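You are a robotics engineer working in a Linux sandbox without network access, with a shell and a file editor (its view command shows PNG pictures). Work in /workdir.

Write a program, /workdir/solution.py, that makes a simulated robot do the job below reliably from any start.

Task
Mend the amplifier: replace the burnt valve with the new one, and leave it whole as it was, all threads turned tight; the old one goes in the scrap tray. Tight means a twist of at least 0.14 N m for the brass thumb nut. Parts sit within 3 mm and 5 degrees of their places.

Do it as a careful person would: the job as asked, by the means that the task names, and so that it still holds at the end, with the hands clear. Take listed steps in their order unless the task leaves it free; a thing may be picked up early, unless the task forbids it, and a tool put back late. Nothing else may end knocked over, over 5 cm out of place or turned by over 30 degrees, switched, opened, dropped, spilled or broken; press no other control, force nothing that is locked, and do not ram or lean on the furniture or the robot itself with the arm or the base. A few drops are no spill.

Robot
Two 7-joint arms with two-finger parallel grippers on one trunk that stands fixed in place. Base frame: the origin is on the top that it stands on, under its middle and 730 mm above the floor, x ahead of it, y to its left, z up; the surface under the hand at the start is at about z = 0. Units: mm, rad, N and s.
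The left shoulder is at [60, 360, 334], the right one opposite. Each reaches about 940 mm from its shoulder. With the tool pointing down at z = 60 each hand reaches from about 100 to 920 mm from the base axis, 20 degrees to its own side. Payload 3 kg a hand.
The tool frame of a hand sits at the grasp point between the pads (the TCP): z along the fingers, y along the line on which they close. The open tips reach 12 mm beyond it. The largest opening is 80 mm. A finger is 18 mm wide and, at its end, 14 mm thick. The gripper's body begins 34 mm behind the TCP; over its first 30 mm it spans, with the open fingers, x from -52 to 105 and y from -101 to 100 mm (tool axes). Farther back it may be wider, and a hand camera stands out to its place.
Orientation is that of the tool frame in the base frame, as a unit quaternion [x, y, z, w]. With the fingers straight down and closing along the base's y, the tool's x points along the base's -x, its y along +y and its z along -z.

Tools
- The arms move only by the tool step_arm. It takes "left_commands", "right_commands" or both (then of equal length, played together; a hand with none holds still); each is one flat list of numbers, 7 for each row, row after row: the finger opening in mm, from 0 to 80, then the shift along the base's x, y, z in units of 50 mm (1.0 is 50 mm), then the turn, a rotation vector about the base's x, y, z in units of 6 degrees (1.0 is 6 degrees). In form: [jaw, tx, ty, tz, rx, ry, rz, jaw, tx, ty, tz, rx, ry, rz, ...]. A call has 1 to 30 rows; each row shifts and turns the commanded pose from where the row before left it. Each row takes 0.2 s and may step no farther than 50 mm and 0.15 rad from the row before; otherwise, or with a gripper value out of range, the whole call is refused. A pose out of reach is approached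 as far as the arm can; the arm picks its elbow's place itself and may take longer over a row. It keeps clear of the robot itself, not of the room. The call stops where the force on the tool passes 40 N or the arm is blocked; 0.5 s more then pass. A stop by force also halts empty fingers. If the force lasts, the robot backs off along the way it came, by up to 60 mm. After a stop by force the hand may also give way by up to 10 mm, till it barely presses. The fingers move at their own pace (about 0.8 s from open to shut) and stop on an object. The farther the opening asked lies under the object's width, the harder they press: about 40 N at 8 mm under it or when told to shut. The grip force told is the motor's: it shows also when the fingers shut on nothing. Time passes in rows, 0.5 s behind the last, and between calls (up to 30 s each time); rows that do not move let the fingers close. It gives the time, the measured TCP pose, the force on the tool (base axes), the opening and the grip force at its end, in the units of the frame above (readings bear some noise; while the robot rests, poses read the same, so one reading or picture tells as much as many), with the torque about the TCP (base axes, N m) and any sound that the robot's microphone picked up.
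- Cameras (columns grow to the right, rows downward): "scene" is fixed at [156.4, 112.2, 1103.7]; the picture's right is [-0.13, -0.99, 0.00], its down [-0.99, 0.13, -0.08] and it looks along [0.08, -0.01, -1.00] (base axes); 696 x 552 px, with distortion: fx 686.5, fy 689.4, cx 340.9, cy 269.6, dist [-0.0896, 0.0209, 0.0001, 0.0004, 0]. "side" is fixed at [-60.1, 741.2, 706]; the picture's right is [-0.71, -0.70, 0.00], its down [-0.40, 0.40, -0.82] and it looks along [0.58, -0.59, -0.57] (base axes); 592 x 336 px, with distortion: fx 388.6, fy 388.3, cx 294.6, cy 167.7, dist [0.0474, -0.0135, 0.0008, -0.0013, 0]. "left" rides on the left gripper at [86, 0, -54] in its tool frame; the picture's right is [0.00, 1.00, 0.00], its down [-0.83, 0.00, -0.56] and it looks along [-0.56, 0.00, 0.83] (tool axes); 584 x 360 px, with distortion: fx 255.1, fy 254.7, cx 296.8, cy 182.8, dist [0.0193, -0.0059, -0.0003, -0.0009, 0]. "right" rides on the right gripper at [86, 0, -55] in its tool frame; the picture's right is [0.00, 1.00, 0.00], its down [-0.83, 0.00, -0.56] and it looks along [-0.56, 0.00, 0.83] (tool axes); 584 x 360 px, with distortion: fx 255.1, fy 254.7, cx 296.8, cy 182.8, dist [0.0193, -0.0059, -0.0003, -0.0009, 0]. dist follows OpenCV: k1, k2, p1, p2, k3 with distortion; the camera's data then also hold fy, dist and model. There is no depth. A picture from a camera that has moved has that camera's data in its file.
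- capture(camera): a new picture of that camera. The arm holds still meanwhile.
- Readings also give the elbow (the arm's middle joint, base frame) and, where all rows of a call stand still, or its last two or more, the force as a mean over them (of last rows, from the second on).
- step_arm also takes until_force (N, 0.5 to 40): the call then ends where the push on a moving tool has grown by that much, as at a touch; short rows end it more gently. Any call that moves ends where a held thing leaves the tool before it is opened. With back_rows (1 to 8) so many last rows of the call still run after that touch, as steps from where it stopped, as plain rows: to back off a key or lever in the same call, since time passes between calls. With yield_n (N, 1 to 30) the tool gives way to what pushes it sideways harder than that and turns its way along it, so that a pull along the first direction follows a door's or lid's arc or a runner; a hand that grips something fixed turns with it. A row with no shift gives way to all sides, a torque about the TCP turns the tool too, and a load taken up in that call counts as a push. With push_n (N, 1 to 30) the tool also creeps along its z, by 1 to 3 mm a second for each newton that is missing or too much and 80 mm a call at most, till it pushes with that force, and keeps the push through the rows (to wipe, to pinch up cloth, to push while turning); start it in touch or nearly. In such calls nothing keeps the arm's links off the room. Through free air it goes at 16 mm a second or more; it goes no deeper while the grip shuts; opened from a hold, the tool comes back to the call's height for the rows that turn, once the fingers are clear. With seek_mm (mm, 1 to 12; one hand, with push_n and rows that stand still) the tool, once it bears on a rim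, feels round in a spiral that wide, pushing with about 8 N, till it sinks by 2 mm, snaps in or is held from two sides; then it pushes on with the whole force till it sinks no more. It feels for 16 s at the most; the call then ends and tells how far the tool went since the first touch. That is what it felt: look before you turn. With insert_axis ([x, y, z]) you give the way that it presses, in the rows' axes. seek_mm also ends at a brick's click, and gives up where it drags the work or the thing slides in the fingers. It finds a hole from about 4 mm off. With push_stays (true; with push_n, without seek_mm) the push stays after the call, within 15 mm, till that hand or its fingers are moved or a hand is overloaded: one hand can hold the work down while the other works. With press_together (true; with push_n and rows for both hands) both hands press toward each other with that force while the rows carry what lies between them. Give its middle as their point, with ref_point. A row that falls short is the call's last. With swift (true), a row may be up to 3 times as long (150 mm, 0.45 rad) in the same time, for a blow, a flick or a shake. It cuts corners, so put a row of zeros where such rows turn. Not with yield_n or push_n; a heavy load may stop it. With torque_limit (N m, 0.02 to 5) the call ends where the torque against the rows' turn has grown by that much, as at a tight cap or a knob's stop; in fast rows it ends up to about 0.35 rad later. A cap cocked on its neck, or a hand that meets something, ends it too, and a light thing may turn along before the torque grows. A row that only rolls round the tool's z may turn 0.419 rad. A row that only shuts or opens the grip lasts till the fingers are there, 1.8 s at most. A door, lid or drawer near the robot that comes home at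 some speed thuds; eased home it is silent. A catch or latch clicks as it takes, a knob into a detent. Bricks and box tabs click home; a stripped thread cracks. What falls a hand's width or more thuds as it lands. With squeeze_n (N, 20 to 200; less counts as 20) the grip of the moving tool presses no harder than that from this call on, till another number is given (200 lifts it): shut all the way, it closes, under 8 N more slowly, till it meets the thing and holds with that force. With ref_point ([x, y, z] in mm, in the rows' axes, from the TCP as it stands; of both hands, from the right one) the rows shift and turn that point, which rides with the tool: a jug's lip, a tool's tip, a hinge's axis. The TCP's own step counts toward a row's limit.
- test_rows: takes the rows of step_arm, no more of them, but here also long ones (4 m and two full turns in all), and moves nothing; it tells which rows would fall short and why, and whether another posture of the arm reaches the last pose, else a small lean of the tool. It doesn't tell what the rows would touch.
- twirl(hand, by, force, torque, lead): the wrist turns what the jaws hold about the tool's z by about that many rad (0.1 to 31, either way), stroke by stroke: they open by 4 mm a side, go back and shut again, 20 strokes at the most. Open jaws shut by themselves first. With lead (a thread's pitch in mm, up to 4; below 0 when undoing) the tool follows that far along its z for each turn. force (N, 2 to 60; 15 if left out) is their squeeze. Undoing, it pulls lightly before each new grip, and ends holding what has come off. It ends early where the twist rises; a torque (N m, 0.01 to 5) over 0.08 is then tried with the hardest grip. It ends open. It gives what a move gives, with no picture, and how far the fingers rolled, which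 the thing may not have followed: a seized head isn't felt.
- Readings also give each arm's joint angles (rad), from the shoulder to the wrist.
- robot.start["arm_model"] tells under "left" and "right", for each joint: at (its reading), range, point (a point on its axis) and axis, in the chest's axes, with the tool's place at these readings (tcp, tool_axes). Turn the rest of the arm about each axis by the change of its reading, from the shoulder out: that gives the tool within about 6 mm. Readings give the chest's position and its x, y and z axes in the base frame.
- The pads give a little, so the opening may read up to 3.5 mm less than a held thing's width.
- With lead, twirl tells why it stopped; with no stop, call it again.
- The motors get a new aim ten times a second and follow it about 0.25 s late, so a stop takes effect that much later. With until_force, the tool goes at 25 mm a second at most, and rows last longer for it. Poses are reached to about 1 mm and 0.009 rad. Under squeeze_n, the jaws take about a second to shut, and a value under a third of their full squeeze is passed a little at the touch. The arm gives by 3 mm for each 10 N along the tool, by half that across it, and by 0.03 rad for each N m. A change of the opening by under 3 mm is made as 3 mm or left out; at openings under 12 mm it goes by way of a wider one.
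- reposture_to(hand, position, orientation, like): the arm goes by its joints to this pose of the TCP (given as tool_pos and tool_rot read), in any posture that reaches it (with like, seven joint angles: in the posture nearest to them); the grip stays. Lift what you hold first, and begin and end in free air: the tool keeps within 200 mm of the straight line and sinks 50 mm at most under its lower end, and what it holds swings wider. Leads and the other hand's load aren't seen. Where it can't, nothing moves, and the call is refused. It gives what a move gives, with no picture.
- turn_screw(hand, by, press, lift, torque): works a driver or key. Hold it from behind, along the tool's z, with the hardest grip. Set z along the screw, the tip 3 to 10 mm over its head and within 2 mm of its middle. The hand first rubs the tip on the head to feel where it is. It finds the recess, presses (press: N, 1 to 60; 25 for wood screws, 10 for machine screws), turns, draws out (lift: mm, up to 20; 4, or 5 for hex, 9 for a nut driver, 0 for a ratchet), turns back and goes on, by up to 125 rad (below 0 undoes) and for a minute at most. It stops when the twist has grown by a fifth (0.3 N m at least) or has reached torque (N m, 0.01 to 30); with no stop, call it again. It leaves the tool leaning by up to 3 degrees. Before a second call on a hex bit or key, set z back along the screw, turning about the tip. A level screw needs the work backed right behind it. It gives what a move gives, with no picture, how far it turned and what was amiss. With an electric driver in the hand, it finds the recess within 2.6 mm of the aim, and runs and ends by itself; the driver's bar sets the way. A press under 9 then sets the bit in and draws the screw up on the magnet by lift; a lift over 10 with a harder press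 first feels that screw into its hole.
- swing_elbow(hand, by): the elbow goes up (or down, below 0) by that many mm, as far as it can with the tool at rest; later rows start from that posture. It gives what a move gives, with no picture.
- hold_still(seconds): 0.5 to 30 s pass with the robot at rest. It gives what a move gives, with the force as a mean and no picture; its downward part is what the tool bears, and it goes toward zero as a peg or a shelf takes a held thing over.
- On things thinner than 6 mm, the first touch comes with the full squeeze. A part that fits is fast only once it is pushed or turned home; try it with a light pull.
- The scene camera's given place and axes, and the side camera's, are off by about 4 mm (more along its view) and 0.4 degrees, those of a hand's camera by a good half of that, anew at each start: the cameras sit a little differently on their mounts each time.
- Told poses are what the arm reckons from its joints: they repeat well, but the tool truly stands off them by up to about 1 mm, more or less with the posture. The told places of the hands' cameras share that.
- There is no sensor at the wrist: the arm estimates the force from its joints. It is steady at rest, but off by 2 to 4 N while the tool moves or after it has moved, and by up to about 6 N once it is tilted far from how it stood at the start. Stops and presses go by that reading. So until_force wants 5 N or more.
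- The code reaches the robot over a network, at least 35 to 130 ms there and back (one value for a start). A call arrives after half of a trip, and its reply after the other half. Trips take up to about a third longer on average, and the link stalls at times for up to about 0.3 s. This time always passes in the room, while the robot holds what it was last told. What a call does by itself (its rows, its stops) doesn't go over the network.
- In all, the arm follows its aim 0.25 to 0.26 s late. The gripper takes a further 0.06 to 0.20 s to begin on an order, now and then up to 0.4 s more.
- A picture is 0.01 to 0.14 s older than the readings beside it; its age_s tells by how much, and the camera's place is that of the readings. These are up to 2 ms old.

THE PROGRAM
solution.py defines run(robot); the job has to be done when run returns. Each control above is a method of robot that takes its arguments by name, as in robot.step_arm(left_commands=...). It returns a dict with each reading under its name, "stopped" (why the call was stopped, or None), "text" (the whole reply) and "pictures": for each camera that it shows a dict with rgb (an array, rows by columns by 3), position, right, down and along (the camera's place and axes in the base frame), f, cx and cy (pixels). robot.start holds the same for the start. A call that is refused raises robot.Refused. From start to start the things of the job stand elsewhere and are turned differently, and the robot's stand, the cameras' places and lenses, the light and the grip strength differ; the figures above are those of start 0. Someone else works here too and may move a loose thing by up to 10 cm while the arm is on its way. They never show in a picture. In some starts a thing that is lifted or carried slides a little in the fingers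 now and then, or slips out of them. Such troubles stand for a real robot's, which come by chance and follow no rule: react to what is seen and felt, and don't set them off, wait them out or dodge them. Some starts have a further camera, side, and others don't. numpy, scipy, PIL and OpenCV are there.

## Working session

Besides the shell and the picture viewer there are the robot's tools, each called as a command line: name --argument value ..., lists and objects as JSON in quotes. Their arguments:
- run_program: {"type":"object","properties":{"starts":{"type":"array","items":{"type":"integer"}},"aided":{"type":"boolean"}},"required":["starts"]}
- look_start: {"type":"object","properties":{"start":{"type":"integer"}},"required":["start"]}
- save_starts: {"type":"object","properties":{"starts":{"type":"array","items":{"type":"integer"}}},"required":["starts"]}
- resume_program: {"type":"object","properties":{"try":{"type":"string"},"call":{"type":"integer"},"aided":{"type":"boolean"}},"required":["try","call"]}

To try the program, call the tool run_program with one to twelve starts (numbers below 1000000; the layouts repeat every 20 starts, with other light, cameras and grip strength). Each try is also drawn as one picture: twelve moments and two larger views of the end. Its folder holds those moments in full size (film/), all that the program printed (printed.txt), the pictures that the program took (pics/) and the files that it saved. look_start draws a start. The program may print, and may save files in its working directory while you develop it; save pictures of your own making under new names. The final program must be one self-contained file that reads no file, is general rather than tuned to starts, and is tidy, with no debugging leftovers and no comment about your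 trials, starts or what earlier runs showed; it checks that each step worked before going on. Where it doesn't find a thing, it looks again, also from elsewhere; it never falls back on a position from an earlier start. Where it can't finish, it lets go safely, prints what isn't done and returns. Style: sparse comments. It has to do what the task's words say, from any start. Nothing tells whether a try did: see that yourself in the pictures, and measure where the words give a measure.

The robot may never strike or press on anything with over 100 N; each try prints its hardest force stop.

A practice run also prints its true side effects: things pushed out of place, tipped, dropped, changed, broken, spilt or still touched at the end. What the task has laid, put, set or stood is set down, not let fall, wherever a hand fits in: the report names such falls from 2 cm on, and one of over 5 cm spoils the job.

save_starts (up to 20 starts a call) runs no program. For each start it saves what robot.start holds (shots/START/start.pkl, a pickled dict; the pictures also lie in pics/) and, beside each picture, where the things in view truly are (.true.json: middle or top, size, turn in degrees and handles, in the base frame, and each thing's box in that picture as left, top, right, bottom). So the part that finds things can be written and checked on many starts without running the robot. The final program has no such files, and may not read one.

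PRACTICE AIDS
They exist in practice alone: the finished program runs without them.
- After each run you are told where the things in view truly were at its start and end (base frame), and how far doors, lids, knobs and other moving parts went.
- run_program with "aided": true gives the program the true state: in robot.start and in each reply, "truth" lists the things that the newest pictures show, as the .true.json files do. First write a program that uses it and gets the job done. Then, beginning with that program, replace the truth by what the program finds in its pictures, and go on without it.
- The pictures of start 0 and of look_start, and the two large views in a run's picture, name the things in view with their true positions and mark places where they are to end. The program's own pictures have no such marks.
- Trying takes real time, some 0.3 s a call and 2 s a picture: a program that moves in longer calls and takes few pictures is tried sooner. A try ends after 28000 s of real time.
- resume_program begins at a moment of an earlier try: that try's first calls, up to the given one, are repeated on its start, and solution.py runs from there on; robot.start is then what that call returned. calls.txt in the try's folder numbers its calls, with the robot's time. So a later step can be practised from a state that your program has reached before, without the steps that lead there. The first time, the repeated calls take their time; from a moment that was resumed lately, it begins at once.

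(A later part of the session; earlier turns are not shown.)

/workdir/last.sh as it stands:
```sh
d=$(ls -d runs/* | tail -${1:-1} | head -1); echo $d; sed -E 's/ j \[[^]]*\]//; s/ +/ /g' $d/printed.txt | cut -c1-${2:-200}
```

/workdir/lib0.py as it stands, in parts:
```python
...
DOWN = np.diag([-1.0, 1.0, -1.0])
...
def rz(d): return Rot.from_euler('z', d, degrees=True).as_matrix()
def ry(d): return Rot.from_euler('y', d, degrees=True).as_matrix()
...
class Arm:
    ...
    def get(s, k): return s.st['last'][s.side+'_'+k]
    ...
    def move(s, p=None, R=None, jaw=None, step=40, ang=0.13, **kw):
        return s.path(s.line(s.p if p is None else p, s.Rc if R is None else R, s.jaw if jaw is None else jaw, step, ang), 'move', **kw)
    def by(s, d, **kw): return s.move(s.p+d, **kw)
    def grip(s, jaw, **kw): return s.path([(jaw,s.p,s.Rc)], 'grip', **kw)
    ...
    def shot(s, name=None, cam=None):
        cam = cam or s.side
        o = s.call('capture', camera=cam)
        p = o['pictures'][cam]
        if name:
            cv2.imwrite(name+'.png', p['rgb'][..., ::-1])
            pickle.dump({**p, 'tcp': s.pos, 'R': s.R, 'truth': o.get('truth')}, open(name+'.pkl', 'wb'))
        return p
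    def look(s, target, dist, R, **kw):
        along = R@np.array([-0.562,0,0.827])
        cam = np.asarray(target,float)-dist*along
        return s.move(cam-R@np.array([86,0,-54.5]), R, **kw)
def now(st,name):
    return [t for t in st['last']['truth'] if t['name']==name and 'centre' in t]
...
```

```bash
cd /workdir; ./last.sh 1 190
```

```text
runs/025_start0
(2, 0) 0
459.7 l seek cmd [353.4 126. 171.9] at [353.4 126. 171.9] rerr 0.00 F [1.2, -2.8, -3.9] T [0.35, 0.21, 0.05] op 11.8 39.9 ['the left tool went since the first touch: [-2.3, 0.2, -15.0]', 'st
topped in row 3 (left hand): it sank and bears again, or is held from two sides; the commanded pose is now the measured one
T [('valve cag', [353.0, 125.0, 117.0], -90.0, 0), ('amplifier', [386.0, 125.0, 66.0], -90.0, 0)]
(0, -2.5) 0
468.4 l seek cmd [352.5 125.3 171.8] at [352.5 125.3 171.8] rerr 0.00 F [1.3, -1.6, -1.9] T [0.22, 0.1, 0.11] op 11.8 40.2 ['the left tool went since the first touch: [-0.7, 2.9, -15.0]', 's
topped in row 3 (left hand): it sank and bears again, or is held from two sides; the commanded pose is now the measured one
T [('valve cag', [352.0, 124.0, 117.0], -90.0, 0), ('amplifier', [386.0, 125.0, 66.0], -90.0, 0)]
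(-2, 2) 0
479.7 l seek cmd [354.7 125.8 172.2] at [354.7 125.8 172.2] rerr 0.00 F [0.3, 0.4, -4.2] T [-0.04, 0.19, -0.03] op 11.8 39.6 ['the left tool went since the first touch: [2.5, -0.4, 0.5]', 's
topped in row 3 (left hand): it sank and bears again, or is held from two sides; the commanded pose is now the measured one
T [('valve cag', [354.0, 125.0, 118.0], -90.0, 1), ('amplifier', [386.0, 125.0, 66.0], -90.0, 0)]
(0, 0) 0.7
501.1 l seek cmd [353.3 125. 189. ] at [354.4 124.3 172.1] rerr 1.01 F [2.2, 4.6, 0.2] T [0.31, 0.11, -0.02] op 11.8 40.3 ['the left tool went since the first touch: [1.0, -0.9, 0.4]']

T [('valve cag', [353.0, 124.0, 118.0], -90.0, 1), ('amplifier', [386.0, 125.0, 66.0], -90.0, 0)]
(1.5, 1.5) -0.5
509.8 l seek cmd [353.1 122.9 174.2] at [353.1 122.9 174.2] rerr 0.00 F [0.5, -1.6, -6.4] T [0.31, 0.13, 0.08] op 11.8 39.8 ['the left tool went since the first touch: [-1.5, -1.3, -10.7', '
topped in row 3 (left hand): it sank and bears again, or is held from two sides; the commanded pose is now the measured one
T [('valve cag', [353.0, 123.0, 120.0], -90.0, 1), ('amplifier', [386.0, 125.0, 66.0], -90.0, 0)]
(0, 0) 0
521.8 l seek cmd [355.7 126.3 172.3] at [355.7 126.3 172.3] rerr 0.00 F [-0.8, -1.9, -3.1] T [0.11, 0.22, 0.02] op 11.8 40.4 ['the left tool went since the first touch: [2.1, 1.4, -0.3]', 's
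topped in row 3 (left hand): it sank and bears again, or is held from two sides; the commanded pose is now the measured one
T [('valve cag', [354.0, 125.0, 118.0], -90.0, 1), ('amplifier', [386.0, 125.0, 66.0], -90.0, 0)]
T [('valve cag', [353.0, 125.0, 117.0], -90.0, 0), ('amplifier', [386.0, 125.0, 66.0], -90.0, 0)]
544.2 r grip cmd [384.5 256. 77.5] at [383.8 255.8 78. ] rerr 0.33 F [2.7, 0.5, 2.3] T [0.14, 0.27, 0.0] op 21.2 23.2 
545.4 r move cmd [384.5 256. 98. ] at [383.7 255.8 97.8] rerr 0.33 F [1.8, 2.1, 1.8] T [-0.02, 0.2, -0.08] op 21.2 23.5 
T [('brass thu', [384.0, 255.0, 87.0], -7.0, 0), ('brass thu', [383.0, -6.0, 67.0], -67.0, 0)]
546.7 r move cmd [353.3 249. 98. ] at [352.5 249.1 97.8] rerr 0.40 F [1.8, 2.3, 0.4] T [-0.12, 0.14, 0.0] op 21.2 23.6 
T [('brass thu', [353.0, 249.0, 87.0], -7.0, 0), ('brass thu', [383.0, -6.0, 67.0], -67.0, 0)]
547.9 r move cmd [353.3 249. 98. ] at [352.2 249.3 98.4] rerr 0.91 F [1.5, 1.7, 0.9] T [-0.03, 0.25, -0.13] op 21.2 23.5 
549.5 r move cmd [353.3 249. 86.1] at [352.2 249.6 86.1] rerr 0.38 F [0.1, 2.0, 3.1] T [-0.1, 0.18, 0.16] op 21.2 23.7 ['stopped in row 5 (right hand): the force on the tool changed']
T [('brass thu', [353.0, 249.0, 75.0], 8.0, 0), ('brass thu', [383.0, -6.0, 67.0], -67.0, 0)]
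550.4 r move cmd [353.3 249. 84.6] at [352.2 249.6 86.1] rerr 0.38 F [-2.0, 0.7, 5.3] T [-0.13, 0.18, 0.14] op 21.2 23.7 
552.5 r move cmd [353.3 249. 84.6] at [352.4 249.7 86.1] rerr 0.64 F [1.1, 4.3, 3.6] T [0.21, 0.04, -0.03] op 21.2 23.5 
T [('brass thu', [353.0, 249.0, 75.0], -22.0, 0), ('brass thu', [383.0, -6.0, 67.0], -67.0, 0)]
553.4 r move cmd [353.3 249. 88.6] at [352.4 249.6 86.1] rerr 0.61 F [4.4, 10.0, -6.2] T [0.25, 0.03, -0.03] op 21.2 23.1 
pull 0.0
554.1 r move cmd [353.3 249. 84.6] at [352.4 249.6 86.1] rerr 0.61 F [2.0, 5.3, 3.4] T [0.2, 0.08, 0.01] op 21.2 23.6 
T [('brass thu', [353.0, 249.0, 74.0], -66.0, 0), ('brass thu', [383.0, -6.0, 67.0], -67.0, 0)]
T [('brass thu', [353.0, 249.0, 73.0], -111.0, 0), ('brass thu', [383.0, -6.0, 67.0], -67.0, 0)]
T [('brass thu', [353.0, 249.0, 72.0], -136.0, 0), ('brass thu', [383.0, -6.0, 67.0], -67.0, 0)]
T [('brass thu', [353.0, 249.0, 71.0], 158.0, 0), ('brass thu', [383.0, -6.0, 67.0], -67.0, 0)]
T [('brass thu', [353.0, 249.0, 70.0], 107.0, 0), ('brass thu', [383.0, -6.0, 67.0], -67.0, 0)]
T [('brass thu', [353.0, 249.0, 70.0], -14.0, 0), ('brass thu', [383.0, -6.0, 67.0], -67.0, 0)]
T [('brass thu', [353.0, 249.0, 70.0], -19.0, 0), ('brass thu', [383.0, -6.0, 67.0], -67.0, 0)]
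607.2 r move cmd [353.3 249. 80.5] at [352.3 250.1 80.4] rerr 0.58 F [1.0, 0.3, 1.7] T [0.12, 0.07, 0.09] op 32.5 0.0 
608.7 r grip cmd [353.3 249. 80.5] at [352.6 248.9 80.1] rerr 0.46 F [-0.7, -2.7, 2.9] T [0.12, 0.03, 0.02] op 21.0 31.8 
611.0 r move cmd [353.3 249. 80.5] at [353.4 247.5 80.1] rerr 0.41 F [-1.4, -6.0, 3.6] T [0.03, 0.07, 0.29] op 21.0 31.7 
T [('brass thu', [353.0, 249.0, 70.0], -31.0, 0), ('brass thu', [383.0, -6.0, 67.0], -67.0, 0), ('amplifier', [386.0, 125.0, 66.0], -90.0, 0)]
612.4 r grip cmd [353.3 249. 80.5] at [353.4 247.4 80. ] rerr 0.36 F [-0.2, 1.0, 0.6] T [0.17, -0.01, 0.1] op 31.9 0.0 
614.1 r move cmd [353.3 249. 80.5] at [353.5 249.6 80.3] rerr 0.49 F [1.0, 2.2, 2.6] T [0.11, 0.16, -0.15] op 31.9 0.0 
615.3 r grip cmd [353.3 249. 80.5] at [352.7 248.8 80. ] rerr 0.39 F [0.7, -1.3, 2.9] T [0.1, 0.27, -0.16] op 21.0 30.9 
617.6 r move cmd [353.3 249. 80.5] at [352.4 249.4 80.1] rerr 0.29 F [-3.4, -0.3, 1.4] T [0.08, 0.01, 0.29] op 21.0 31.1 
T [('brass thu', [353.0, 249.0, 70.0], -32.0, 0), ('brass thu', [383.0, -6.0, 67.0], -67.0, 0), ('amplifier', [386.0, 125.0, 66.0], -90.0, 0)]
618.6 r grip cmd [353.3 249. 80.5] at [352.9 249.6 80.3] rerr 0.43 F [-0.2, 1.1, 1.8] T [0.17, -0.08, 0.08] op 31.9 0.1 
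620.2 r move cmd [353.3 249. 80.5] at [352.7 248.9 80.3] rerr 0.28 F [1.2, 1.2, 2.8] T [0.1, 0.1, -0.01] op 31.9 0.2 
621.6 r grip cmd [353.3 249. 80.5] at [352.7 249. 80.4] rerr 0.22 F [-1.6, -3.5, 3.9] T [0.08, -0.07, 0.13] op 21.0 30.8 
623.7 r move cmd [353.3 249. 80.5] at [352.7 248.7 80.5] rerr 0.14 F [-2.0, -4.6, 3.2] T [-0.06, 0.15, 0.09] op 21.0 30.8 
T [('brass thu', [353.0, 249.0, 70.0], -32.0, 0), ('brass thu', [383.0, -6.0, 67.0], -67.0, 0), ('amplifier', [386.0, 125.0, 66.0], -90.0, 0)]
625.2 r grip cmd [353.3 249. 80.5] at [352.7 248.8 80.4] rerr 0.14 F [0.6, 1.0, 1.0] T [-0.04, 0.1, -0.14] op 31.9 0.0 
648.1 l grip cmd [381.5 -6. 77.5] at [381.3 -6. 78.1] rerr 0.49 F [-3.0, 3.1, 6.1] T [0.03, -0.05, 0.02] op 20.8 23.8 
649.3 l move cmd [381.5 -6. 98. ] at [382. -6.9 96.8] rerr 0.27 F [-1.2, -0.1, -0.8] T [0.11, 0.02, -0.03] op 20.8 23.2 
T [('brass thu', [353.0, 249.0, 70.0], -32.0, 0), ('brass thu', [382.0, -6.0, 86.0], -65.0, 0)]
650.4 l move cmd [353.3 1. 98. ] at [353.2 -0.2 97.7] rerr 0.27 F [-0.7, -1.1, 0.9] T [0.27, -0.04, 0.16] op 20.8 23.0 
T [('brass thu', [353.0, 249.0, 70.0], -32.0, 0), ('brass thu', [353.0, 1.0, 87.0], -65.0, 0)]
651.6 l move cmd [353.3 1. 98. ] at [353.1 0.4 97.1] rerr 0.26 F [-1.9, -0.8, 0.8] T [0.1, -0.14, 0.1] op 20.8 23.1 
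652.8 l move cmd [353.3 1. 92.3] at [353.3 0.8 92.3] rerr 0.26 F [-3.4, -0.1, -0.6] T [0.03, -0.21, 0.02] op 20.8 23.8 ['stopped in row 3 (left hand): the force on the tool changed ']
T [('brass thu', [353.0, 249.0, 70.0], -32.0, 0), ('brass thu', [353.0, 1.0, 81.0], -50.0, 0)]
653.7 l move cmd [353.3 1. 90.8] at [353. 0.6 91.3] rerr 0.46 F [-3.4, -1.1, -0.4] T [0.18, -0.17, 0.14] op 20.8 22.8 
655.9 l move cmd [353.3 1. 90.8] at [352.8 0.4 90.3] rerr 0.25 F [-2.6, -0.2, 1.7] T [-0.02, 0.06, 0.17] op 20.8 23.5 
T [('brass thu', [353.0, 249.0, 70.0], -32.0, 0), ('brass thu', [353.0, 1.0, 80.0], -80.0, 0)]
656.7 l move cmd [353.3 1. 94.8] at [354.1 0.4 95. ] rerr 0.21 F [-1.7, -0.6, -0.4] T [0.08, -0.13, 0.04] op 20.8 23.3 
pull 4.700000000000003
657.5 l move cmd [353.3 1. 90.8] at [352.9 0.4 90.3] rerr 0.17 F [-2.8, -0.3, 2.0] T [0.02, 0.14, 0.18] op 20.8 23.3 
T [('brass thu', [353.0, 249.0, 70.0], -32.0, 0), ('brass thu', [353.0, 1.0, 74.0], -149.0, 0)]
T [('brass thu', [353.0, 249.0, 70.0], -32.0, 0), ('brass thu', [353.0, 1.0, 73.0], 132.0, 0)]
T [('brass thu', [353.0, 249.0, 70.0], -32.0, 0), ('brass thu', [353.0, 1.0, 72.0], 96.0, 0)]
T [('brass thu', [353.0, 249.0, 70.0], -32.0, 0), ('brass thu', [353.0, 1.0, 71.0], 61.0, 0)]
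T [('brass thu', [353.0, 249.0, 70.0], -32.0, 0), ('brass thu', [353.0, 1.0, 70.0], -24.0, 0)]
T [('brass thu', [353.0, 249.0, 70.0], -32.0, 0), ('brass thu', [353.0, 1.0, 70.0], -93.0, 0)]
T [('brass thu', [353.0, 249.0, 70.0], -32.0, 0), ('brass thu', [353.0, 1.0, 70.0], -99.0, 0)]
710.2 l move cmd [353.3 1. 80.5] at [352.3 0.7 80.2] rerr 0.60 F [-0.6, 0.1, 2.5] T [-0.24, 0.08, 0.15] op 32.3 0.0 
711.3 l grip cmd [353.3 1. 80.5] at [352.5 0.7 80.2] rerr 0.48 F [-1.6, 0.6, 3.4] T [-0.26, 0.04, 0.06] op 21.0 30.9 
713.5 l move cmd [353.3 1. 80.5] at [352.8 0.8 80. ] rerr 0.41 F [-1.6, 1.1, 0.7] T [0.17, -0.16, 0.16] op 20.8 29.3 
T [('brass thu', [353.0, 249.0, 70.0], -32.0, 0), ('brass thu', [353.0, 1.0, 70.0], -107.0, 0), ('amplifier', [386.0, 125.0, 66.0], -90.0, 0)]
715.6 l grip cmd [353.3 1. 80.5] at [352.7 0.8 80. ] rerr 0.41 F [-3.1, 0.1, 0.1] T [0.11, -0.11, 0.03] op 31.7 0.0 
717.2 l move cmd [353.3 1. 80.5] at [352.5 1.1 80.1] rerr 0.44 F [-1.5, -1.0, 0.2] T [0.07, -0.12, 0.15] op 31.7 0.1 
718.5 l grip cmd [353.3 1. 80.5] at [352.6 0.9 80.3] rerr 0.40 F [-2.9, -0.8, 3.0] T [0.01, -0.03, 0.11] op 20.8 31.5 
720.7 l move cmd [353.3 1. 80.5] at [352.2 0.5 80.2] rerr 0.52 F [-0.1, -2.0, 2.1] T [0.2, -0.11, 0.15] op 20.8 32.2 
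T [('brass thu', [353.0, 249.0, 70.0], -32.0, 0), ('brass thu', [353.0, 1.0, 70.0], -114.0, 0), ('amplifier', [386.0, 125.0, 66.0], -90.0, 0)]
721.7 l grip cmd [353.3 1. 80.5] at [352.1 0.5 80.1] rerr 0.54 F [-2.2, -1.0, 1.8] T [0.1, -0.17, 0.1] op 31.7 0.1 
723.3 l move cmd [353.3 1. 80.5] at [352.4 0.6 80.2] rerr 0.18 F [-2.7, -1.1, 0.9] T [0.13, -0.17, 0.01] op 31.7 0.1 
724.5 l grip cmd [353.3 1. 80.5] at [352.5 0.5 80.1] rerr 0.18 F [-2.1, -1.6, 1.2] T [0.14, -0.01, 0.12] op 20.8 31.6 
726.6 l move cmd [353.3 1. 80.5] at [352.5 0.7 79.9] rerr 0.53 F [0.2, -1.0, 2.3] T [0.0, 0.07, 0.11] op 20.8 31.8 
T [('brass thu', [353.0, 249.0, 70.0], -32.0, 0), ('brass thu', [353.0, 1.0, 70.0], -114.0, 0), ('amplifier', [386.0, 125.0, 66.0], -90.0, 0)]
727.6 l grip cmd [353.3 1. 80.5] at [352.5 0.7 79.8] rerr 0.53 F [-1.2, -0.2, 2.0] T [-0.02, 0.06, 0.07] op 31.7 0.1 
```

```bash
cd /workdir; cat > body.py <<'EOF'
def run(robot):
    st = {'last': dict(robot.start)}
    L, Rr = Arm(robot,'left',st), Arm(robot,'right',st)
    QUIET[0]=True
    def tell(tag):
        print(tag,'%.0f'%st['last']['time_s'],[(t['name'][:5],t['centre'],t['yaw'],t['tilt']) for n in ('new valve','scrap tray','amplifier chassis') for t in now(st,n)], 'op',L.get('opening'),L.get('grip_force'))
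    S=ry(34)@DOWN
    tell('start')
    L.look([400,330,0],470,S); L.shot('svL'); tell('svL')
    Rr.look([400,-120,0],470,S); Rr.shot('svR'); tell('svR')
    for A,n in ((L,'L'),(Rr,'R')):
        for j in (50,20,0,80): A.grip(j); A.shot(f'f{n}{j}')
    L.shot('svL2'); tell('svL2')
    v=now(st,'new valve')[0]; c=np.array(v['centre'])
    L.look(c,200,S); L.shot('v200'); tell('v200')
    for rep in range(2):
        for k in range(3):
            v=now(st,'new valve')[0]; c=np.array(v['centre']); g=v['yaw']; a=rz(g)[:,0]
            w=(g+135)%180-135
            R=rz(w)@DOWN
            L.move(c+Z*110,rz(w/2)@DOWN,jaw=44); L.move(R=R); L.shot(f'v{rep}a'); tell('above')
            L.move(c+Z*50); L.shot(f'v{rep}b'); tell('near')
            if np.linalg.norm(np.array(now(st,'new valve')[0]['centre'])-c)<3: break
            L.by(Z*60)
        L.move([*(c+a*8)[:2],30],step=15); L.shot(f'v{rep}c'); tell('at'); L.grip(0,squeeze_n=30); L.shot(f'v{rep}d'); tell('grip')
        p0=L.p.copy()
        try:
            for i,d in enumerate(([0,0,25],[0,0,60],[0,0,130],[60,60,130],[60,120,60],[0,0,40],[0,0,6])):
                L.move(p0+d,step=20); L.shot(f'v{rep}e{i}'); t=now(st,'new valve')
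                print('  rel',d,[(np.array(x['centre'])-L.pos,x['yaw'],x['tilt']) for x in t],L.get('opening'),L.get('grip_force'))
        except SystemExit:
            print(st['last']['text'][-300:]); L.shot('drop'); tell('drop'); L.grip(44); L.move([*L.p[:2],150]); L.shot('drop2'); tell('drop2'); continue
        L.move(p0-Z*3,until_force=5,step=6); L.grip(44); L.by(Z*80); L.shot(); tell('down')
EOF
cat lib0.py body.py > solution.py
```

```text
(no output)
```

run_program --starts '[29,30,31,34,37,38,49,50,51,54,57,58]' --aided true

```text
start 29: the program crashed; ended at 22 s after 27 calls; force stops 0; side effects: none; picture: runs/026_start29/film.png
truly, at the start (base frame, mm): valve cage middle [352.0, 125.0, 117.0], turned -90.0 degrees; new valve middle [338.0, 370.0, 25.0], turned 54.0 degrees; output valve middle [352.0, 125.0, 93.0], turned -90.0 degrees; rectifier valve middle [352.0, 69.0, 90.0], turned -90.0 degrees; valve shield middle [352.0, 181.0, 98.0], turned -90.0 degrees; brass thumb nut middle [352.0, 249.0, 70.0], turned -90.0 degrees; brass thumb nut middle [352.0, 1.0, 70.0], turned -90.0 degrees; scrap tray top [439.0, -165.0, 14.0], turned -90.0 degrees; leaflet middle [604.0, 125.0, 143.0], turned -90.0 degrees; scrap tray middle [439.0, -165.0, 24.0], turned -90.0 degrees
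truly, at the end (base frame, mm): valve cage middle [352.0, 125.0, 117.0], turned -90.0 degrees; new valve middle [338.0, 370.0, 25.0], turned 54.0 degrees; output valve middle [352.0, 125.0, 93.0], turned -90.0 degrees; rectifier valve middle [352.0, 69.0, 90.0], turned -90.0 degrees; valve shield middle [352.0, 181.0, 98.0], turned -90.0 degrees; brass thumb nut middle [352.0, 249.0, 70.0], turned -90.0 degrees; brass thumb nut middle [352.0, 1.0, 70.0], turned -90.0 degrees; scrap tray top [439.0, -165.0, 14.0], turned -90.0 degrees; amplifier chassis middle [385.0, 125.0, 66.0], turned -90.0 degrees; blue job board middle [440.0, 125.0, 13.0], turned -90.0 degrees; leaflet middle [604.0, 125.0, 143.0], turned -90.0 degrees; scrap tray middle [439.0, -165.0, 24.0], turned -90.0 degrees
start 0 [('new v', [338.0, 370.0, 25.0], 54.0, 92), ('scrap', [439.0, -165.0, 24.0], -90.0, 0)] op 80.0 0.1
svL 2 [('new v', [338.0, 370.0, 25.0], 54.0, 92), ('scrap', [439.0, -165.0, 24.0], -90.0, 0), ('ampli', [385.0, 125.0, 66.0], -90.0, 0)] op 80.0 0.0
svR 3 [('new v', [338.0, 370.0, 25.0], 54.0, 92), ('scrap', [439.0, -165.0, 24.0], -90.0, 0), ('ampli', [385.0, 125.0, 66.0], -90.0, 0)] op 80.0 0.0
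svL2 14 [('new v', [338.0, 370.0, 25.0], 54.0, 92), ('scrap', [439.0, -165.0, 24.0], -90.0, 0), ('ampli', [385.0, 125.0, 66.0], -90.0, 0)] op 80.0 0.0
v200 16 [('new v', [338.0, 370.0, 25.0], 54.0, 92), ('scrap', [439.0, -165.0, 24.0], -90.0, 0), ('ampli', [385.0, 125.0, 66.0], -90.0, 0)] op 80.0 0.2
above 21 [('new v', [338.0, 370.0, 25.0], 54.0, 92), ('scrap', [439.0, -165.0, 24.0], -90.0, 0), ('ampli', [385.0, 125.0, 66.0], -90.0, 0)] op 44.0 0.1
22.1 l move cmd [338.4 369.7 132.4] at [338.4 369.7 132.4] rerr 0.00 F [1.2, 0.5, 0.4] T [-0.11, 0.1, 0.11] op 44.0 0.1 j [ 0.77 -0.61 -1.12  3.03 -0.99  0.67 -1.59] ['left hand out of reach, approached as far as the arm can: ro']
halt

start 30: the program ran to its end; ended at 58 s after 77 calls; force stops 0; side effects: none; picture: runs/026_start30/film.png
truly, at the start (base frame, mm): valve cage middle [352.0, 75.0, 117.0], turned -90.0 degrees; new valve middle [373.0, 374.0, 25.0], turned -60.0 degrees; output valve middle [352.0, 75.0, 93.0], turned -90.0 degrees; rectifier valve middle [352.0, 19.0, 90.0], turned -90.0 degrees; valve shield middle [352.0, 131.0, 98.0], turned -90.0 degrees; brass thumb nut middle [352.0, 199.0, 70.0], turned -90.0 degrees; scrap tray top [439.0, -215.0, 14.0], turned -90.0 degrees; leaflet middle [604.0, 75.0, 143.0], turned -90.0 degrees; amplifier chassis middle [385.0, 75.0, 66.0], turned -90.0 degrees; scrap tray middle [439.0, -215.0, 24.0], turned -90.0 degrees; blue job board middle [440.0, 75.0, 13.0], turned -90.0 degrees
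truly, at the end (base frame, mm): valve cage middle [352.0, 75.0, 117.0], turned -90.0 degrees; new valve middle [373.0, 374.0, 25.0], turned -60.0 degrees; output valve middle [352.0, 75.0, 93.0], turned -90.0 degrees; rectifier valve middle [352.0, 19.0, 90.0], turned -90.0 degrees; valve shield middle [352.0, 131.0, 98.0], turned -90.0 degrees; brass thumb nut middle [352.0, -49.0, 70.0], turned -90.0 degrees; scrap tray top [439.0, -215.0, 14.0], turned -90.0 degrees; amplifier chassis middle [385.0, 75.0, 66.0], turned -90.0 degrees; blue job board middle [440.0, 75.0, 13.0], turned -90.0 degrees; leaflet middle [604.0, 75.0, 143.0], turned -90.0 degrees; scrap tray middle [439.0, -215.0, 24.0], turned -90.0 degrees
0.0
grip 24 [('new v', [373.0, 374.0, 25.0], -52.0, 92), ('scrap', [439.0, -215.0, 24.0], -90.0, 0), ('ampli', [385.0, 75.0, 66.0], -90.0, 0)] op 26.6 27.0
  rel [0, 0, 25] [(array([-4.4,  6.5, -5.8]), -52.0, 92)] 26.6 26.6
  rel [0, 0, 60] [(array([-3.7,  6.9, -5.5]), -51.0, 92)] 26.6 26.6
  rel [0, 0, 130] [(array([-3.8,  6.2, -5.1]), -51.0, 92)] 26.6 26.7
  rel [60, 60, 130] [(array([-3.6,  6.4, -4.9]), -52.0, 92)] 26.6 26.7
  rel [60, 120, 60] [(array([-4. ,  6.4, -4.7]), -51.0, 92)] 26.6 26.2
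  rel [0, 0, 40] [(array([-4.4,  5.9, -5.2]), -51.0, 92)] 26.6 26.3
  rel [0, 0, 6] [(array([-4.1,  6.3, -4.8]), -51.0, 92)] 26.6 26.7
34.8 l move cmd [377.   367.07  29.9 ] at [378.2 367.7  29.9] rerr 0.28 F [-0.1, -0.3, 2.2] T [0.14, -0.04, 0.13] op 26.6 27.2 j [ 0.09  0.24  0.02  2.9   0.5  -0.   -1.44] ['stopped in row 2 (left hand): the force on the tool changed ']
down 37 [('new v', [373.0, 374.0, 25.0], -60.0, 92), ('scrap', [439.0, -215.0, 24.0], -90.0, 0), ('ampli', [385.0, 75.0, 66.0], -90.0, 0)] op 43.5 0.0
above 40 [('new v', [373.0, 374.0, 25.0], -60.0, 92), ('scrap', [439.0, -215.0, 24.0], -90.0, 0), ('ampli', [385.0, 75.0, 66.0], -90.0, 0)] op 43.5 0.1
near 41 [('new v', [373.0, 374.0, 25.0], -60.0, 92), ('scrap', [439.0, -215.0, 24.0], -90.0, 0), ('ampli', [385.0, 75.0, 66.0], -90.0, 0)] op 43.5 0.2
at 43 [('new v', [373.0, 374.0, 25.0], -60.0, 92), ('scrap', [439.0, -215.0, 24.0], -90.0, 0), ('ampli', [385.0, 75.0, 66.0], -90.0, 0)] op 43.5 0.1
grip 44 [('new v', [373.0, 374.0, 25.0], -63.0, 92), ('scrap', [439.0, -215.0, 24.0], -90.0, 0), ('ampli', [385.0, 75.0, 66.0], -90.0, 0)] op 26.6 27.8
  rel [0, 0, 25] [(array([-3.3,  6.1, -4.8]), -63.0, 92)] 26.6 27.6
  rel [0, 0, 60] [(array([-3.8,  6.4, -4.5]), -62.0, 92)] 26.6 26.7
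  rel [0, 0, 130] [(array([-3.5,  5.6, -5. ]), -62.0, 92)] 26.6 26.4
  rel [60, 60, 130] [(array([-3.5,  6. , -4.9]), -62.0, 92)] 26.6 26.9
  rel [60, 120, 60] [(array([-3.7,  6. , -5.1]), -62.0, 92)] 26.6 27.3
  rel [0, 0, 40] [(array([-3.8,  6.2, -5.1]), -61.0, 92)] 26.6 27.1
  rel [0, 0, 6] [(array([-4. ,  5.8, -4.7]), -62.0, 92)] 26.6 26.8
55.2 l move cmd [377.   367.07  29.8 ] at [376.4 367.7  29.8] rerr 0.19 F [-3.0, 0.2, 3.3] T [-0.06, 0.09, 0.1] op 26.6 27.5 j [ 0.35  0.26 -0.14  2.85  0.93  0.04 -1.76] ['stopped in row 2 (left hand): the force on the tool changed ']
down 58 [('new v', [373.0, 374.0, 25.0], -60.0, 92), ('scrap', [439.0, -215.0, 24.0], -90.0, 0), ('ampli', [385.0, 75.0, 66.0], -90.0, 0)] op 43.5 0.0

start 31: the program ran to its end; ended at 63 s after 77 calls; force stops 0; side effects: none; picture: runs/026_start31/film.png
truly, at the start (base frame, mm): valve cage middle [352.0, 75.0, 117.0], turned -90.0 degrees; new valve middle [337.0, 367.0, 25.0], turned 105.0 degrees; output valve middle [352.0, 75.0, 93.0], turned -90.0 degrees; rectifier valve middle [352.0, 19.0, 90.0], turned -90.0 degrees; valve shield middle [352.0, 131.0, 98.0], turned -90.0 degrees; brass thumb nut middle [352.0, 199.0, 70.0], turned -90.0 degrees; brass thumb nut middle [352.0, -49.0, 70.0], turned -90.0 degrees; scrap tray top [439.0, -215.0, 14.0], turned -90.0 degrees; leaflet middle [604.0, 75.0, 143.0], turned -90.0 degrees; scrap tray middle [439.0, -215.0, 24.0], turned -90.0 degrees; amplifier chassis middle [385.0, 75.0, 66.0], turned -90.0 degrees; blue job board middle [440.0, 75.0, 13.0], turned -90.0 degrees
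truly, at the end (base frame, mm): valve cage middle [352.0, 75.0, 117.0], turned -90.0 degrees; new valve middle [337.0, 368.0, 25.0], turned 104.0 degrees; output valve middle [352.0, 75.0, 93.0], turned -90.0 degrees; rectifier valve middle [352.0, 19.0, 90.0], turned -90.0 degrees; valve shield middle [352.0, 131.0, 98.0], turned -90.0 degrees; brass thumb nut middle [352.0, 199.0, 70.0], turned -90.0 degrees; brass thumb nut middle [352.0, -49.0, 70.0], turned -90.0 degrees; scrap tray top [439.0, -215.0, 14.0], turned -90.0 degrees; amplifier chassis middle [385.0, 75.0, 66.0], turned -90.0 degrees; blue job board middle [440.0, 75.0, 13.0], turned -90.0 degrees; scrap tray middle [439.0, -215.0, 24.0], turned -90.0 degrees; leaflet middle [604.0, 75.0, 143.0], turned -90.0 degrees
0.1
grip 25 [('new v', [337.0, 366.0, 25.0], 140.0, 91), ('scrap', [439.0, -215.0, 24.0], -90.0, 0), ('ampli', [385.0, 75.0, 66.0], -90.0, 0)] op 26.5 27.2
  rel [0, 0, 25] [(array([ 2.1, -7.7, -5.5]), 140.0, 91)] 26.5 28.0
  rel [0, 0, 60] [(array([ 1.3, -7.4, -5.3]), 134.0, 91)] 26.5 28.3
  rel [0, 0, 130] [(array([ 2.3, -7.5, -6. ]), 134.0, 91)] 26.5 26.7
  rel [60, 60, 130] [(array([ 1.9, -7.7, -5.3]), 136.0, 91)] 26.5 28.1
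  rel [60, 120, 60] [(array([ 1.7, -6.8, -4.9]), 138.0, 91)] 26.5 27.4
  rel [0, 0, 40] [(array([ 2.5, -7.8, -5.3]), 135.0, 91)] 26.5 27.8
  rel [0, 0, 6] [(array([ 1.6, -7. , -5.1]), 133.0, 91)] 26.5 27.4
36.8 l move cmd [334.93 374.73  29.8 ] at [335.6 374.7  29.8] rerr 0.20 F [0.8, 0.0, 0.9] T [-0.15, 0.19, -0.05] op 26.5 27.7 j [-2.2  -0.32  2.51  2.87  1.51  0.19 -2.47] ['stopped in row 2 (left hand): the force on the tool changed ']
down 40 [('new v', [337.0, 367.0, 25.0], 104.0, 92), ('scrap', [439.0, -215.0, 24.0], -90.0, 0), ('ampli', [385.0, 75.0, 66.0], -90.0, 0)] op 44.5 0.0
above 44 [('new v', [337.0, 367.0, 25.0], 104.0, 92), ('scrap', [439.0, -215.0, 24.0], -90.0, 0), ('ampli', [385.0, 75.0, 66.0], -90.0, 0)] op 44.5 0.0
near 44 [('new v', [337.0, 367.0, 25.0], 104.0, 92), ('scrap', [439.0, -215.0, 24.0], -90.0, 0), ('ampli', [385.0, 75.0, 66.0], -90.0, 0)] op 44.5 0.0
at 46 [('new v', [337.0, 367.0, 25.0], 104.0, 92), ('scrap', [439.0, -215.0, 24.0], -90.0, 0), ('ampli', [385.0, 75.0, 66.0], -90.0, 0)] op 44.5 0.1
grip 48 [('new v', [337.0, 367.0, 25.0], 121.0, 92), ('scrap', [439.0, -215.0, 24.0], -90.0, 0), ('ampli', [385.0, 75.0, 66.0], -90.0, 0)] op 26.5 27.4
  rel [0, 0, 25] [(array([ 1.6, -7.6, -5.4]), 121.0, 92)] 26.5 27.5
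  rel [0, 0, 60] [(array([ 1.8, -6.8, -4.7]), 117.0, 92)] 26.5 27.1
  rel [0, 0, 130] [(array([ 1.2, -7.7, -4.7]), 118.0, 92)] 26.5 26.6
  rel [60, 60, 130] [(array([ 1.7, -6.9, -5.7]), 119.0, 92)] 26.5 27.3
  rel [60, 120, 60] [(array([ 1.9, -7.2, -5.3]), 121.0, 92)] 26.5 26.9
  rel [0, 0, 40] [(array([ 1.6, -7.2, -5.2]), 118.0, 92)] 26.5 26.5
  rel [0, 0, 6] [(array([ 1.6, -6.9, -4.7]), 119.0, 92)] 26.5 26.9
59.9 l move cmd [335.06 374.76  29.5 ] at [334.6 375.   29.5] rerr 0.17 F [0.1, -0.8, 0.6] T [0.01, 0.19, -0.17] op 26.5 26.6 j [-2.17 -0.33  2.5   2.87  1.51  0.19 -2.48] ['stopped in row 2 (left hand): the force on the tool changed ']
down 63 [('new v', [337.0, 368.0, 25.0], 104.0, 92), ('scrap', [439.0, -215.0, 24.0], -90.0, 0), ('ampli', [385.0, 75.0, 66.0], -90.0, 0)] op 43.5 0.0

start 34: the program ran to its end; ended at 64 s after 77 calls; force stops 0; side effects: none; picture: runs/026_start34/film.png
truly, at the start (base frame, mm): valve cage middle [352.0, 75.0, 117.0], turned -90.0 degrees; new valve middle [356.0, 353.0, 25.0], turned 150.0 degrees; output valve middle [352.0, 75.0, 93.0], turned -90.0 degrees; rectifier valve middle [352.0, 19.0, 90.0], turned -90.0 degrees; valve shield middle [352.0, 131.0, 98.0], turned -90.0 degrees; brass thumb nut middle [352.0, 199.0, 70.0], turned -90.0 degrees; brass thumb nut middle [352.0, -49.0, 70.0], turned -90.0 degrees; scrap tray top [439.0, -215.0, 14.0], turned -90.0 degrees; leaflet middle [604.0, 75.0, 143.0], turned -90.0 degrees; amplifier chassis middle [385.0, 75.0, 66.0], turned -90.0 degrees
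truly, at the end (base frame, mm): valve cage middle [352.0, 75.0, 117.0], turned -90.0 degrees; new valve middle [355.0, 353.0, 25.0], turned 149.0 degrees; output valve middle [352.0, 75.0, 93.0], turned -90.0 degrees; rectifier valve middle [352.0, 19.0, 90.0], turned -90.0 degrees; valve shield middle [352.0, 131.0, 98.0], turned -90.0 degrees; brass thumb nut middle [352.0, 199.0, 70.0], turned -90.0 degrees; brass thumb nut middle [352.0, -49.0, 70.0], turned -90.0 degrees; scrap tray top [439.0, -215.0, 14.0], turned -90.0 degrees; amplifier chassis middle [385.0, 75.0, 66.0], turned -90.0 degrees; blue job board middle [440.0, 75.0, 13.0], turned -90.0 degrees; scrap tray middle [439.0, -215.0, 24.0], turned -90.0 degrees; leaflet middle [604.0, 75.0, 143.0], turned -90.0 degrees
grip 25 [('new v', [356.0, 353.0, 25.0], -175.0, 92), ('scrap', [439.0, -215.0, 24.0], -90.0, 0), ('ampli', [385.0, 75.0, 66.0], -90.0, 0)] op 26.5 27.5
  rel [0, 0, 25] [(array([ 7.3, -4.6, -5.7]), -175.0, 92)] 26.5 27.6
  rel [0, 0, 60] [(array([ 8.1, -4.6, -5.6]), -174.0, 92)] 26.5 26.8
  rel [0, 0, 130] [(array([ 8. , -4.3, -6.2]), -174.0, 92)] 26.5 27.7
  rel [60, 60, 130] [(array([ 7.1, -4.8, -5.2]), -174.0, 92)] 26.5 27.3
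  rel [60, 120, 60] [(array([ 7.2, -4.7, -3.8]), -71.0, 89)] 26.2 26.7
  rel [0, 0, 40] [(array([ 7.4, -4.3, -3.3]), -53.0, 89)] 26.2 26.8
  rel [0, 0, 6] [(array([ 7.1, -4.4, -3.5]), -54.0, 89)] 26.2 27.3
39.0 l move cmd [349.07 357.    29.1 ] at [348.8 357.   29.1] rerr 0.21 F [-0.6, -0.4, 0.8] T [0.1, 0.02, 0.02] op 26.2 27.4 j [ 1.47  0.57 -1.03  2.83  1.59  0.48 -1.6 ] ['stopped in row 2 (left hand): the force on the tool changed ']
down 41 [('new v', [355.0, 353.0, 25.0], 149.0, 92), ('scrap', [439.0, -215.0, 24.0], -90.0, 0), ('ampli', [385.0, 75.0, 66.0], -90.0, 0)] op 44.3 0.2
above 44 [('new v', [355.0, 353.0, 25.0], 149.0, 92), ('scrap', [439.0, -215.0, 24.0], -90.0, 0), ('ampli', [385.0, 75.0, 66.0], -90.0, 0)] op 44.3 0.0
near 45 [('new v', [355.0, 353.0, 25.0], 149.0, 92), ('scrap', [439.0, -215.0, 24.0], -90.0, 0), ('ampli', [385.0, 75.0, 66.0], -90.0, 0)] op 44.3 0.0
at 46 [('new v', [355.0, 353.0, 25.0], 149.0, 92), ('scrap', [439.0, -215.0, 24.0], -90.0, 0), ('ampli', [385.0, 75.0, 66.0], -90.0, 0)] op 44.3 0.0
grip 48 [('new v', [355.0, 353.0, 25.0], 158.0, 92), ('scrap', [439.0, -215.0, 24.0], -90.0, 0), ('ampli', [385.0, 75.0, 66.0], -90.0, 0)] op 26.5 28.3
  rel [0, 0, 25] [(array([ 7.1, -4.5, -6.1]), 158.0, 92)] 26.5 27.6
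  rel [0, 0, 60] [(array([ 7.4, -4.8, -5.4]), 158.0, 92)] 26.5 27.3
  rel [0, 0, 130] [(array([ 7.8, -4.1, -5.2]), 158.0, 92)] 26.5 27.4
  rel [60, 60, 130] [(array([ 7.5, -4.3, -5.9]), 158.0, 92)] 26.5 27.0
  rel [60, 120, 60] [(array([ 7. , -4.6, -5.2]), 160.0, 92)] 26.5 27.5
  rel [0, 0, 40] [(array([ 7.6, -4.6, -5.7]), 159.0, 92)] 26.5 27.5
  rel [0, 0, 6] [(array([ 7.2, -4.5, -5.3]), 158.0, 92)] 26.5 27.6
60.2 l move cmd [348.14 357.12  30.3 ] at [347.1 357.4  30.3] rerr 0.04 F [-1.2, -1.3, 1.3] T [0.13, -0.01, 0.0] op 26.5 27.5 j [ 0.82  0.29 -0.48  2.86  1.38  0.13 -1.56] ['stopped in row 2 (left hand): the force on the tool changed ']
down 64 [('new v', [355.0, 353.0, 25.0], 149.0, 92), ('scrap', [439.0, -215.0, 24.0], -90.0, 0), ('ampli', [385.0, 75.0, 66.0], -90.0, 0)] op 44.6 0.1

start 37: the program ran to its end; ended at 60 s after 77 calls; force stops 0; side effects: none; picture: runs/026_start37/film.png
truly, at the start (base frame, mm): valve cage middle [352.0, 125.0, 117.0], turned -90.0 degrees; new valve middle [410.0, 442.0, 25.0], turned 84.0 degrees; output valve middle [352.0, 125.0, 93.0], turned -90.0 degrees; rectifier valve middle [352.0, 69.0, 90.0], turned -90.0 degrees; valve shield middle [352.0, 181.0, 98.0], turned -90.0 degrees; brass thumb nut middle [352.0, 249.0, 70.0], turned -90.0 degrees; brass thumb nut middle [352.0, 1.0, 70.0], turned -90.0 degrees; scrap tray top [439.0, -165.0, 14.0], turned -90.0 degrees; leaflet middle [604.0, 125.0, 143.0], turned -90.0 degrees; scrap tray middle [439.0, -165.0, 24.0], turned -90.0 degrees; amplifier chassis middle [385.0, 125.0, 66.0], turned -90.0 degrees
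truly, at the end (base frame, mm): valve cage middle [352.0, 125.0, 117.0], turned -90.0 degrees; new valve middle [410.0, 441.0, 25.0], turned 83.0 degrees; output valve middle [352.0, 125.0, 93.0], turned -90.0 degrees; rectifier valve middle [352.0, 69.0, 90.0], turned -90.0 degrees; valve shield middle [352.0, 181.0, 98.0], turned -90.0 degrees; brass thumb nut middle [352.0, 249.0, 70.0], turned -90.0 degrees; brass thumb nut middle [352.0, 1.0, 70.0], turned -90.0 degrees; scrap tray top [439.0, -165.0, 14.0], turned -90.0 degrees; amplifier chassis middle [385.0, 125.0, 66.0], turned -90.0 degrees; blue job board middle [440.0, 125.0, 13.0], turned -90.0 degrees; scrap tray middle [439.0, -165.0, 24.0], turned -90.0 degrees; leaflet middle [604.0, 125.0, 143.0], turned -90.0 degrees
.6
48.7 l move cmd [410.97 448.94  90.  ] at [411.4 449.4  90.5] rerr 0.16 F [0.1, -0.3, -1.9] T [0.21, -0.25, 0.04] op 26.4 29.3 j [ 0.18  0.04 -0.42  2.84  0.06  0.27 -1.98] ['head pan, tilt: [0.157, 1.033]']
  rel [0, 0, 60] [(array([-1.4, -8.4, -5.5]), 107.0, 91)] 26.4 29.3
50.1 l move cmd [410.97 448.94 160.  ] at [410.8 449.8 160.4] rerr 0.19 F [-0.1, -2.4, -2.4] T [0.36, 0.13, 0.13] op 26.4 28.9 j [ 0.18 -0.24 -0.48  2.84 -0.22  0.53 -1.78] ['head pan, tilt: [0.157, 1.033]']
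  rel [0, 0, 130] [(array([-0.8, -7.8, -5.4]), 108.0, 91)] 26.4 28.9
51.9 l move cmd [470.97 508.94 160.  ] at [471.1 509.7 160.5] rerr 0.19 F [-1.6, -2.6, -1.6] T [0.2, -0.35, 0.17] op 26.4 28.7 j [ 0.22 -0.02 -0.57  2.6  -0.02  0.56 -2.02] ['head pan, tilt: [0.157, 1.033]']
  rel [60, 60, 130] [(array([-1.1, -7.7, -5.5]), 108.0, 91)] 26.4 28.7
53.5 l move cmd [470.97 568.94  90.  ] at [471.2 569.3  90.4] rerr 0.19 F [-0.1, -1.9, -2.0] T [0.22, -0.12, 0.1] op 26.4 29.4 j [ 0.07  0.27 -0.49  2.52  0.32  0.41 -2.39] ['head pan, tilt: [0.157, 1.033]']
  rel [60, 120, 60] [(array([-1.2, -8.3, -5.4]), 110.0, 91)] 26.4 29.4
55.6 l move cmd [410.97 448.94  70.  ] at [410.9 449.3  70.1] rerr 0.16 F [0.7, -0.5, -1.1] T [0.18, -0.04, 0.14] op 26.4 28.2 j [ 0.25  0.13 -0.43  2.82  0.27  0.2  -2.13] ['head pan, tilt: [0.157, 1.033]']
  rel [0, 0, 40] [(array([-0.9, -7.3, -5.1]), 108.0, 91)] 26.4 28.2
56.7 l move cmd [410.97 448.94  36.  ] at [410.7 449.5  35.5] rerr 0.16 F [0.5, -1.4, -0.6] T [0.0, -0.17, 0.2] op 26.4 28.6 j [ 0.13  0.28 -0.24  2.77  0.56  0.12 -2.35] ['head pan, tilt: [0.157, 1.033]']
  rel [0, 0, 6] [(array([-0.7, -7.5, -5.5]), 109.0, 91)] 26.4 28.6
58.0 l move cmd [410.97 448.94  30.1 ] at [410.7 449.4  30.1] rerr 0.19 F [-0.7, -1.9, -1.3] T [0.22, -0.29, 0.15] op 26.4 29.2 j [ 0.09  0.3  -0.2   2.77  0.59  0.1  -2.38] ['head pan, tilt: [0.157, 1.033]', 'stopped in row 2 (left hand): the force on the tool changed ']
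59.1 l grip cmd [410.97 448.94  30.1 ] at [410.6 449.4  30. ] rerr 0.19 F [-0.9, -1.8, -1.5] T [0.22, -0.3, 0.14] op 44.6 0.2 j [ 0.09  0.3  -0.2   2.77  0.59  0.1  -2.38] ['head pan, tilt: [0.157, 1.033]']
60.1 l move cmd [410.97 448.94 110.1 ] at [410.4 449.6 109.6] rerr 0.16 F [1.1, -1.4, -1.5] T [0.03, 0.02, 0.08] op 44.6 0.0 j [ 0.39 -0.05 -0.67  2.85 -0.1   0.34 -1.87] ['head pan, tilt: [0.157, 1.033]']
down 60 [('new v', [410.0, 441.0, 25.0], 83.0, 92), ('scrap', [439.0, -165.0, 24.0], -90.0, 0), ('ampli', [385.0, 125.0, 66.0], -90.0, 0)] op 44.6 0.0

start 38: the program crashed; ended at 28 s after 35 calls; force stops 0; side effects: none; picture: runs/026_start38/film.png
truly, at the start (base frame, mm): valve cage middle [352.0, 125.0, 117.0], turned -90.0 degrees; new valve middle [376.0, 413.0, 25.0], turned -143.0 degrees; output valve middle [352.0, 125.0, 93.0], turned -90.0 degrees; rectifier valve middle [352.0, 69.0, 90.0], turned -90.0 degrees; valve shield middle [352.0, 181.0, 98.0], turned -90.0 degrees; brass thumb nut middle [352.0, 249.0, 70.0], turned -90.0 degrees; brass thumb nut middle [352.0, 1.0, 70.0], turned -90.0 degrees; scrap tray top [439.0, -165.0, 14.0], turned -90.0 degrees; leaflet middle [604.0, 125.0, 143.0], turned -90.0 degrees; scrap tray middle [439.0, -165.0, 24.0], turned -90.0 degrees
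truly, at the end (base frame, mm): valve cage middle [352.0, 125.0, 117.0], turned -90.0 degrees; new valve middle [329.0, 454.0, 24.0], turned 155.0 degrees; output valve middle [352.0, 125.0, 93.0], turned -90.0 degrees; rectifier valve middle [352.0, 69.0, 90.0], turned -90.0 degrees; valve shield middle [352.0, 181.0, 98.0], turned -90.0 degrees; brass thumb nut middle [352.0, 249.0, 70.0], turned -90.0 degrees; brass thumb nut middle [352.0, 1.0, 70.0], turned -90.0 degrees; scrap tray top [439.0, -165.0, 14.0], turned -90.0 degrees; amplifier chassis middle [385.0, 125.0, 66.0], turned -90.0 degrees; blue job board middle [440.0, 125.0, 13.0], turned -90.0 degrees; scrap tray middle [439.0, -165.0, 24.0], turned -90.0 degrees; leaflet middle [604.0, 125.0, 143.0], turned -90.0 degrees
start 0 [('new v', [376.0, 413.0, 25.0], -143.0, 92), ('scrap', [439.0, -165.0, 24.0], -90.0, 0)] op 80.1 0.0
svL 2 [('new v', [376.0, 413.0, 25.0], -143.0, 92), ('scrap', [439.0, -165.0, 24.0], -90.0, 0), ('ampli', [385.0, 125.0, 66.0], -90.0, 0)] op 80.1 0.1
svR 3 [('new v', [376.0, 413.0, 25.0], -143.0, 92), ('scrap', [439.0, -165.0, 24.0], -90.0, 0), ('ampli', [385.0, 125.0, 66.0], -90.0, 0)] op 80.1 0.0
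svL2 14 [('new v', [376.0, 413.0, 25.0], -143.0, 92), ('scrap', [439.0, -165.0, 24.0], -90.0, 0), ('ampli', [385.0, 125.0, 66.0], -90.0, 0)] op 79.5 0.1
v200 16 [('new v', [376.0, 413.0, 25.0], -143.0, 92), ('scrap', [439.0, -165.0, 24.0], -90.0, 0), ('ampli', [385.0, 125.0, 66.0], -90.0, 0)] op 79.5 0.0
above 19 [('new v', [376.0, 413.0, 25.0], -143.0, 92), ('scrap', [439.0, -165.0, 24.0], -90.0, 0), ('ampli', [385.0, 125.0, 66.0], -90.0, 0)] op 43.5 0.0
near 20 [('new v', [334.0, 451.0, 25.0], 168.0, 93), ('scrap', [439.0, -165.0, 24.0], -90.0, 0), ('ampli', [385.0, 125.0, 66.0], -90.0, 0)] op 43.5 0.0
above 26 [('new v', [329.0, 454.0, 24.0], 155.0, 93), ('scrap', [439.0, -165.0, 24.0], -90.0, 0), ('ampli', [385.0, 125.0, 66.0], -90.0, 0)] op 43.5 0.0
near 27 [('new v', [329.0, 454.0, 24.0], 155.0, 93), ('scrap', [439.0, -165.0, 24.0], -90.0, 0), ('ampli', [385.0, 125.0, 66.0], -90.0, 0)] op 43.5 0.1
28.1 l move cmd [328.8 454.1  75.1] at [328.8 454.1  75.1] rerr 0.00 F [0.2, -0.5, 0.2] T [0.23, 0.11, -0.23] op 43.5 0.0 j [ 0.82 -0.1  -1.36  3.03 -0.65  0.16 -0.33] ['left hand out of reach, approached as far as the arm can: ro']
halt

start 49: the program crashed; ended at 24 s after 27 calls; force stops 0; side effects: none; picture: runs/026_start49/film.png
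truly, at the start (base frame, mm): valve cage middle [352.0, 125.0, 117.0], turned -90.0 degrees; new valve middle [338.0, 370.0, 25.0], turned 54.0 degrees; output valve middle [352.0, 125.0, 93.0], turned -90.0 degrees; rectifier valve middle [352.0, 69.0, 90.0], turned -90.0 degrees; valve shield middle [352.0, 181.0, 98.0], turned -90.0 degrees; brass thumb nut middle [352.0, 249.0, 70.0], turned -90.0 degrees; brass thumb nut middle [352.0, 1.0, 70.0], turned -90.0 degrees; scrap tray top [439.0, -165.0, 14.0], turned -90.0 degrees; leaflet middle [604.0, 125.0, 143.0], turned -90.0 degrees; scrap tray middle [439.0, -165.0, 24.0], turned -90.0 degrees; amplifier chassis middle [385.0, 125.0, 66.0], turned -90.0 degrees; blue job board middle [440.0, 125.0, 13.0], turned -90.0 degrees
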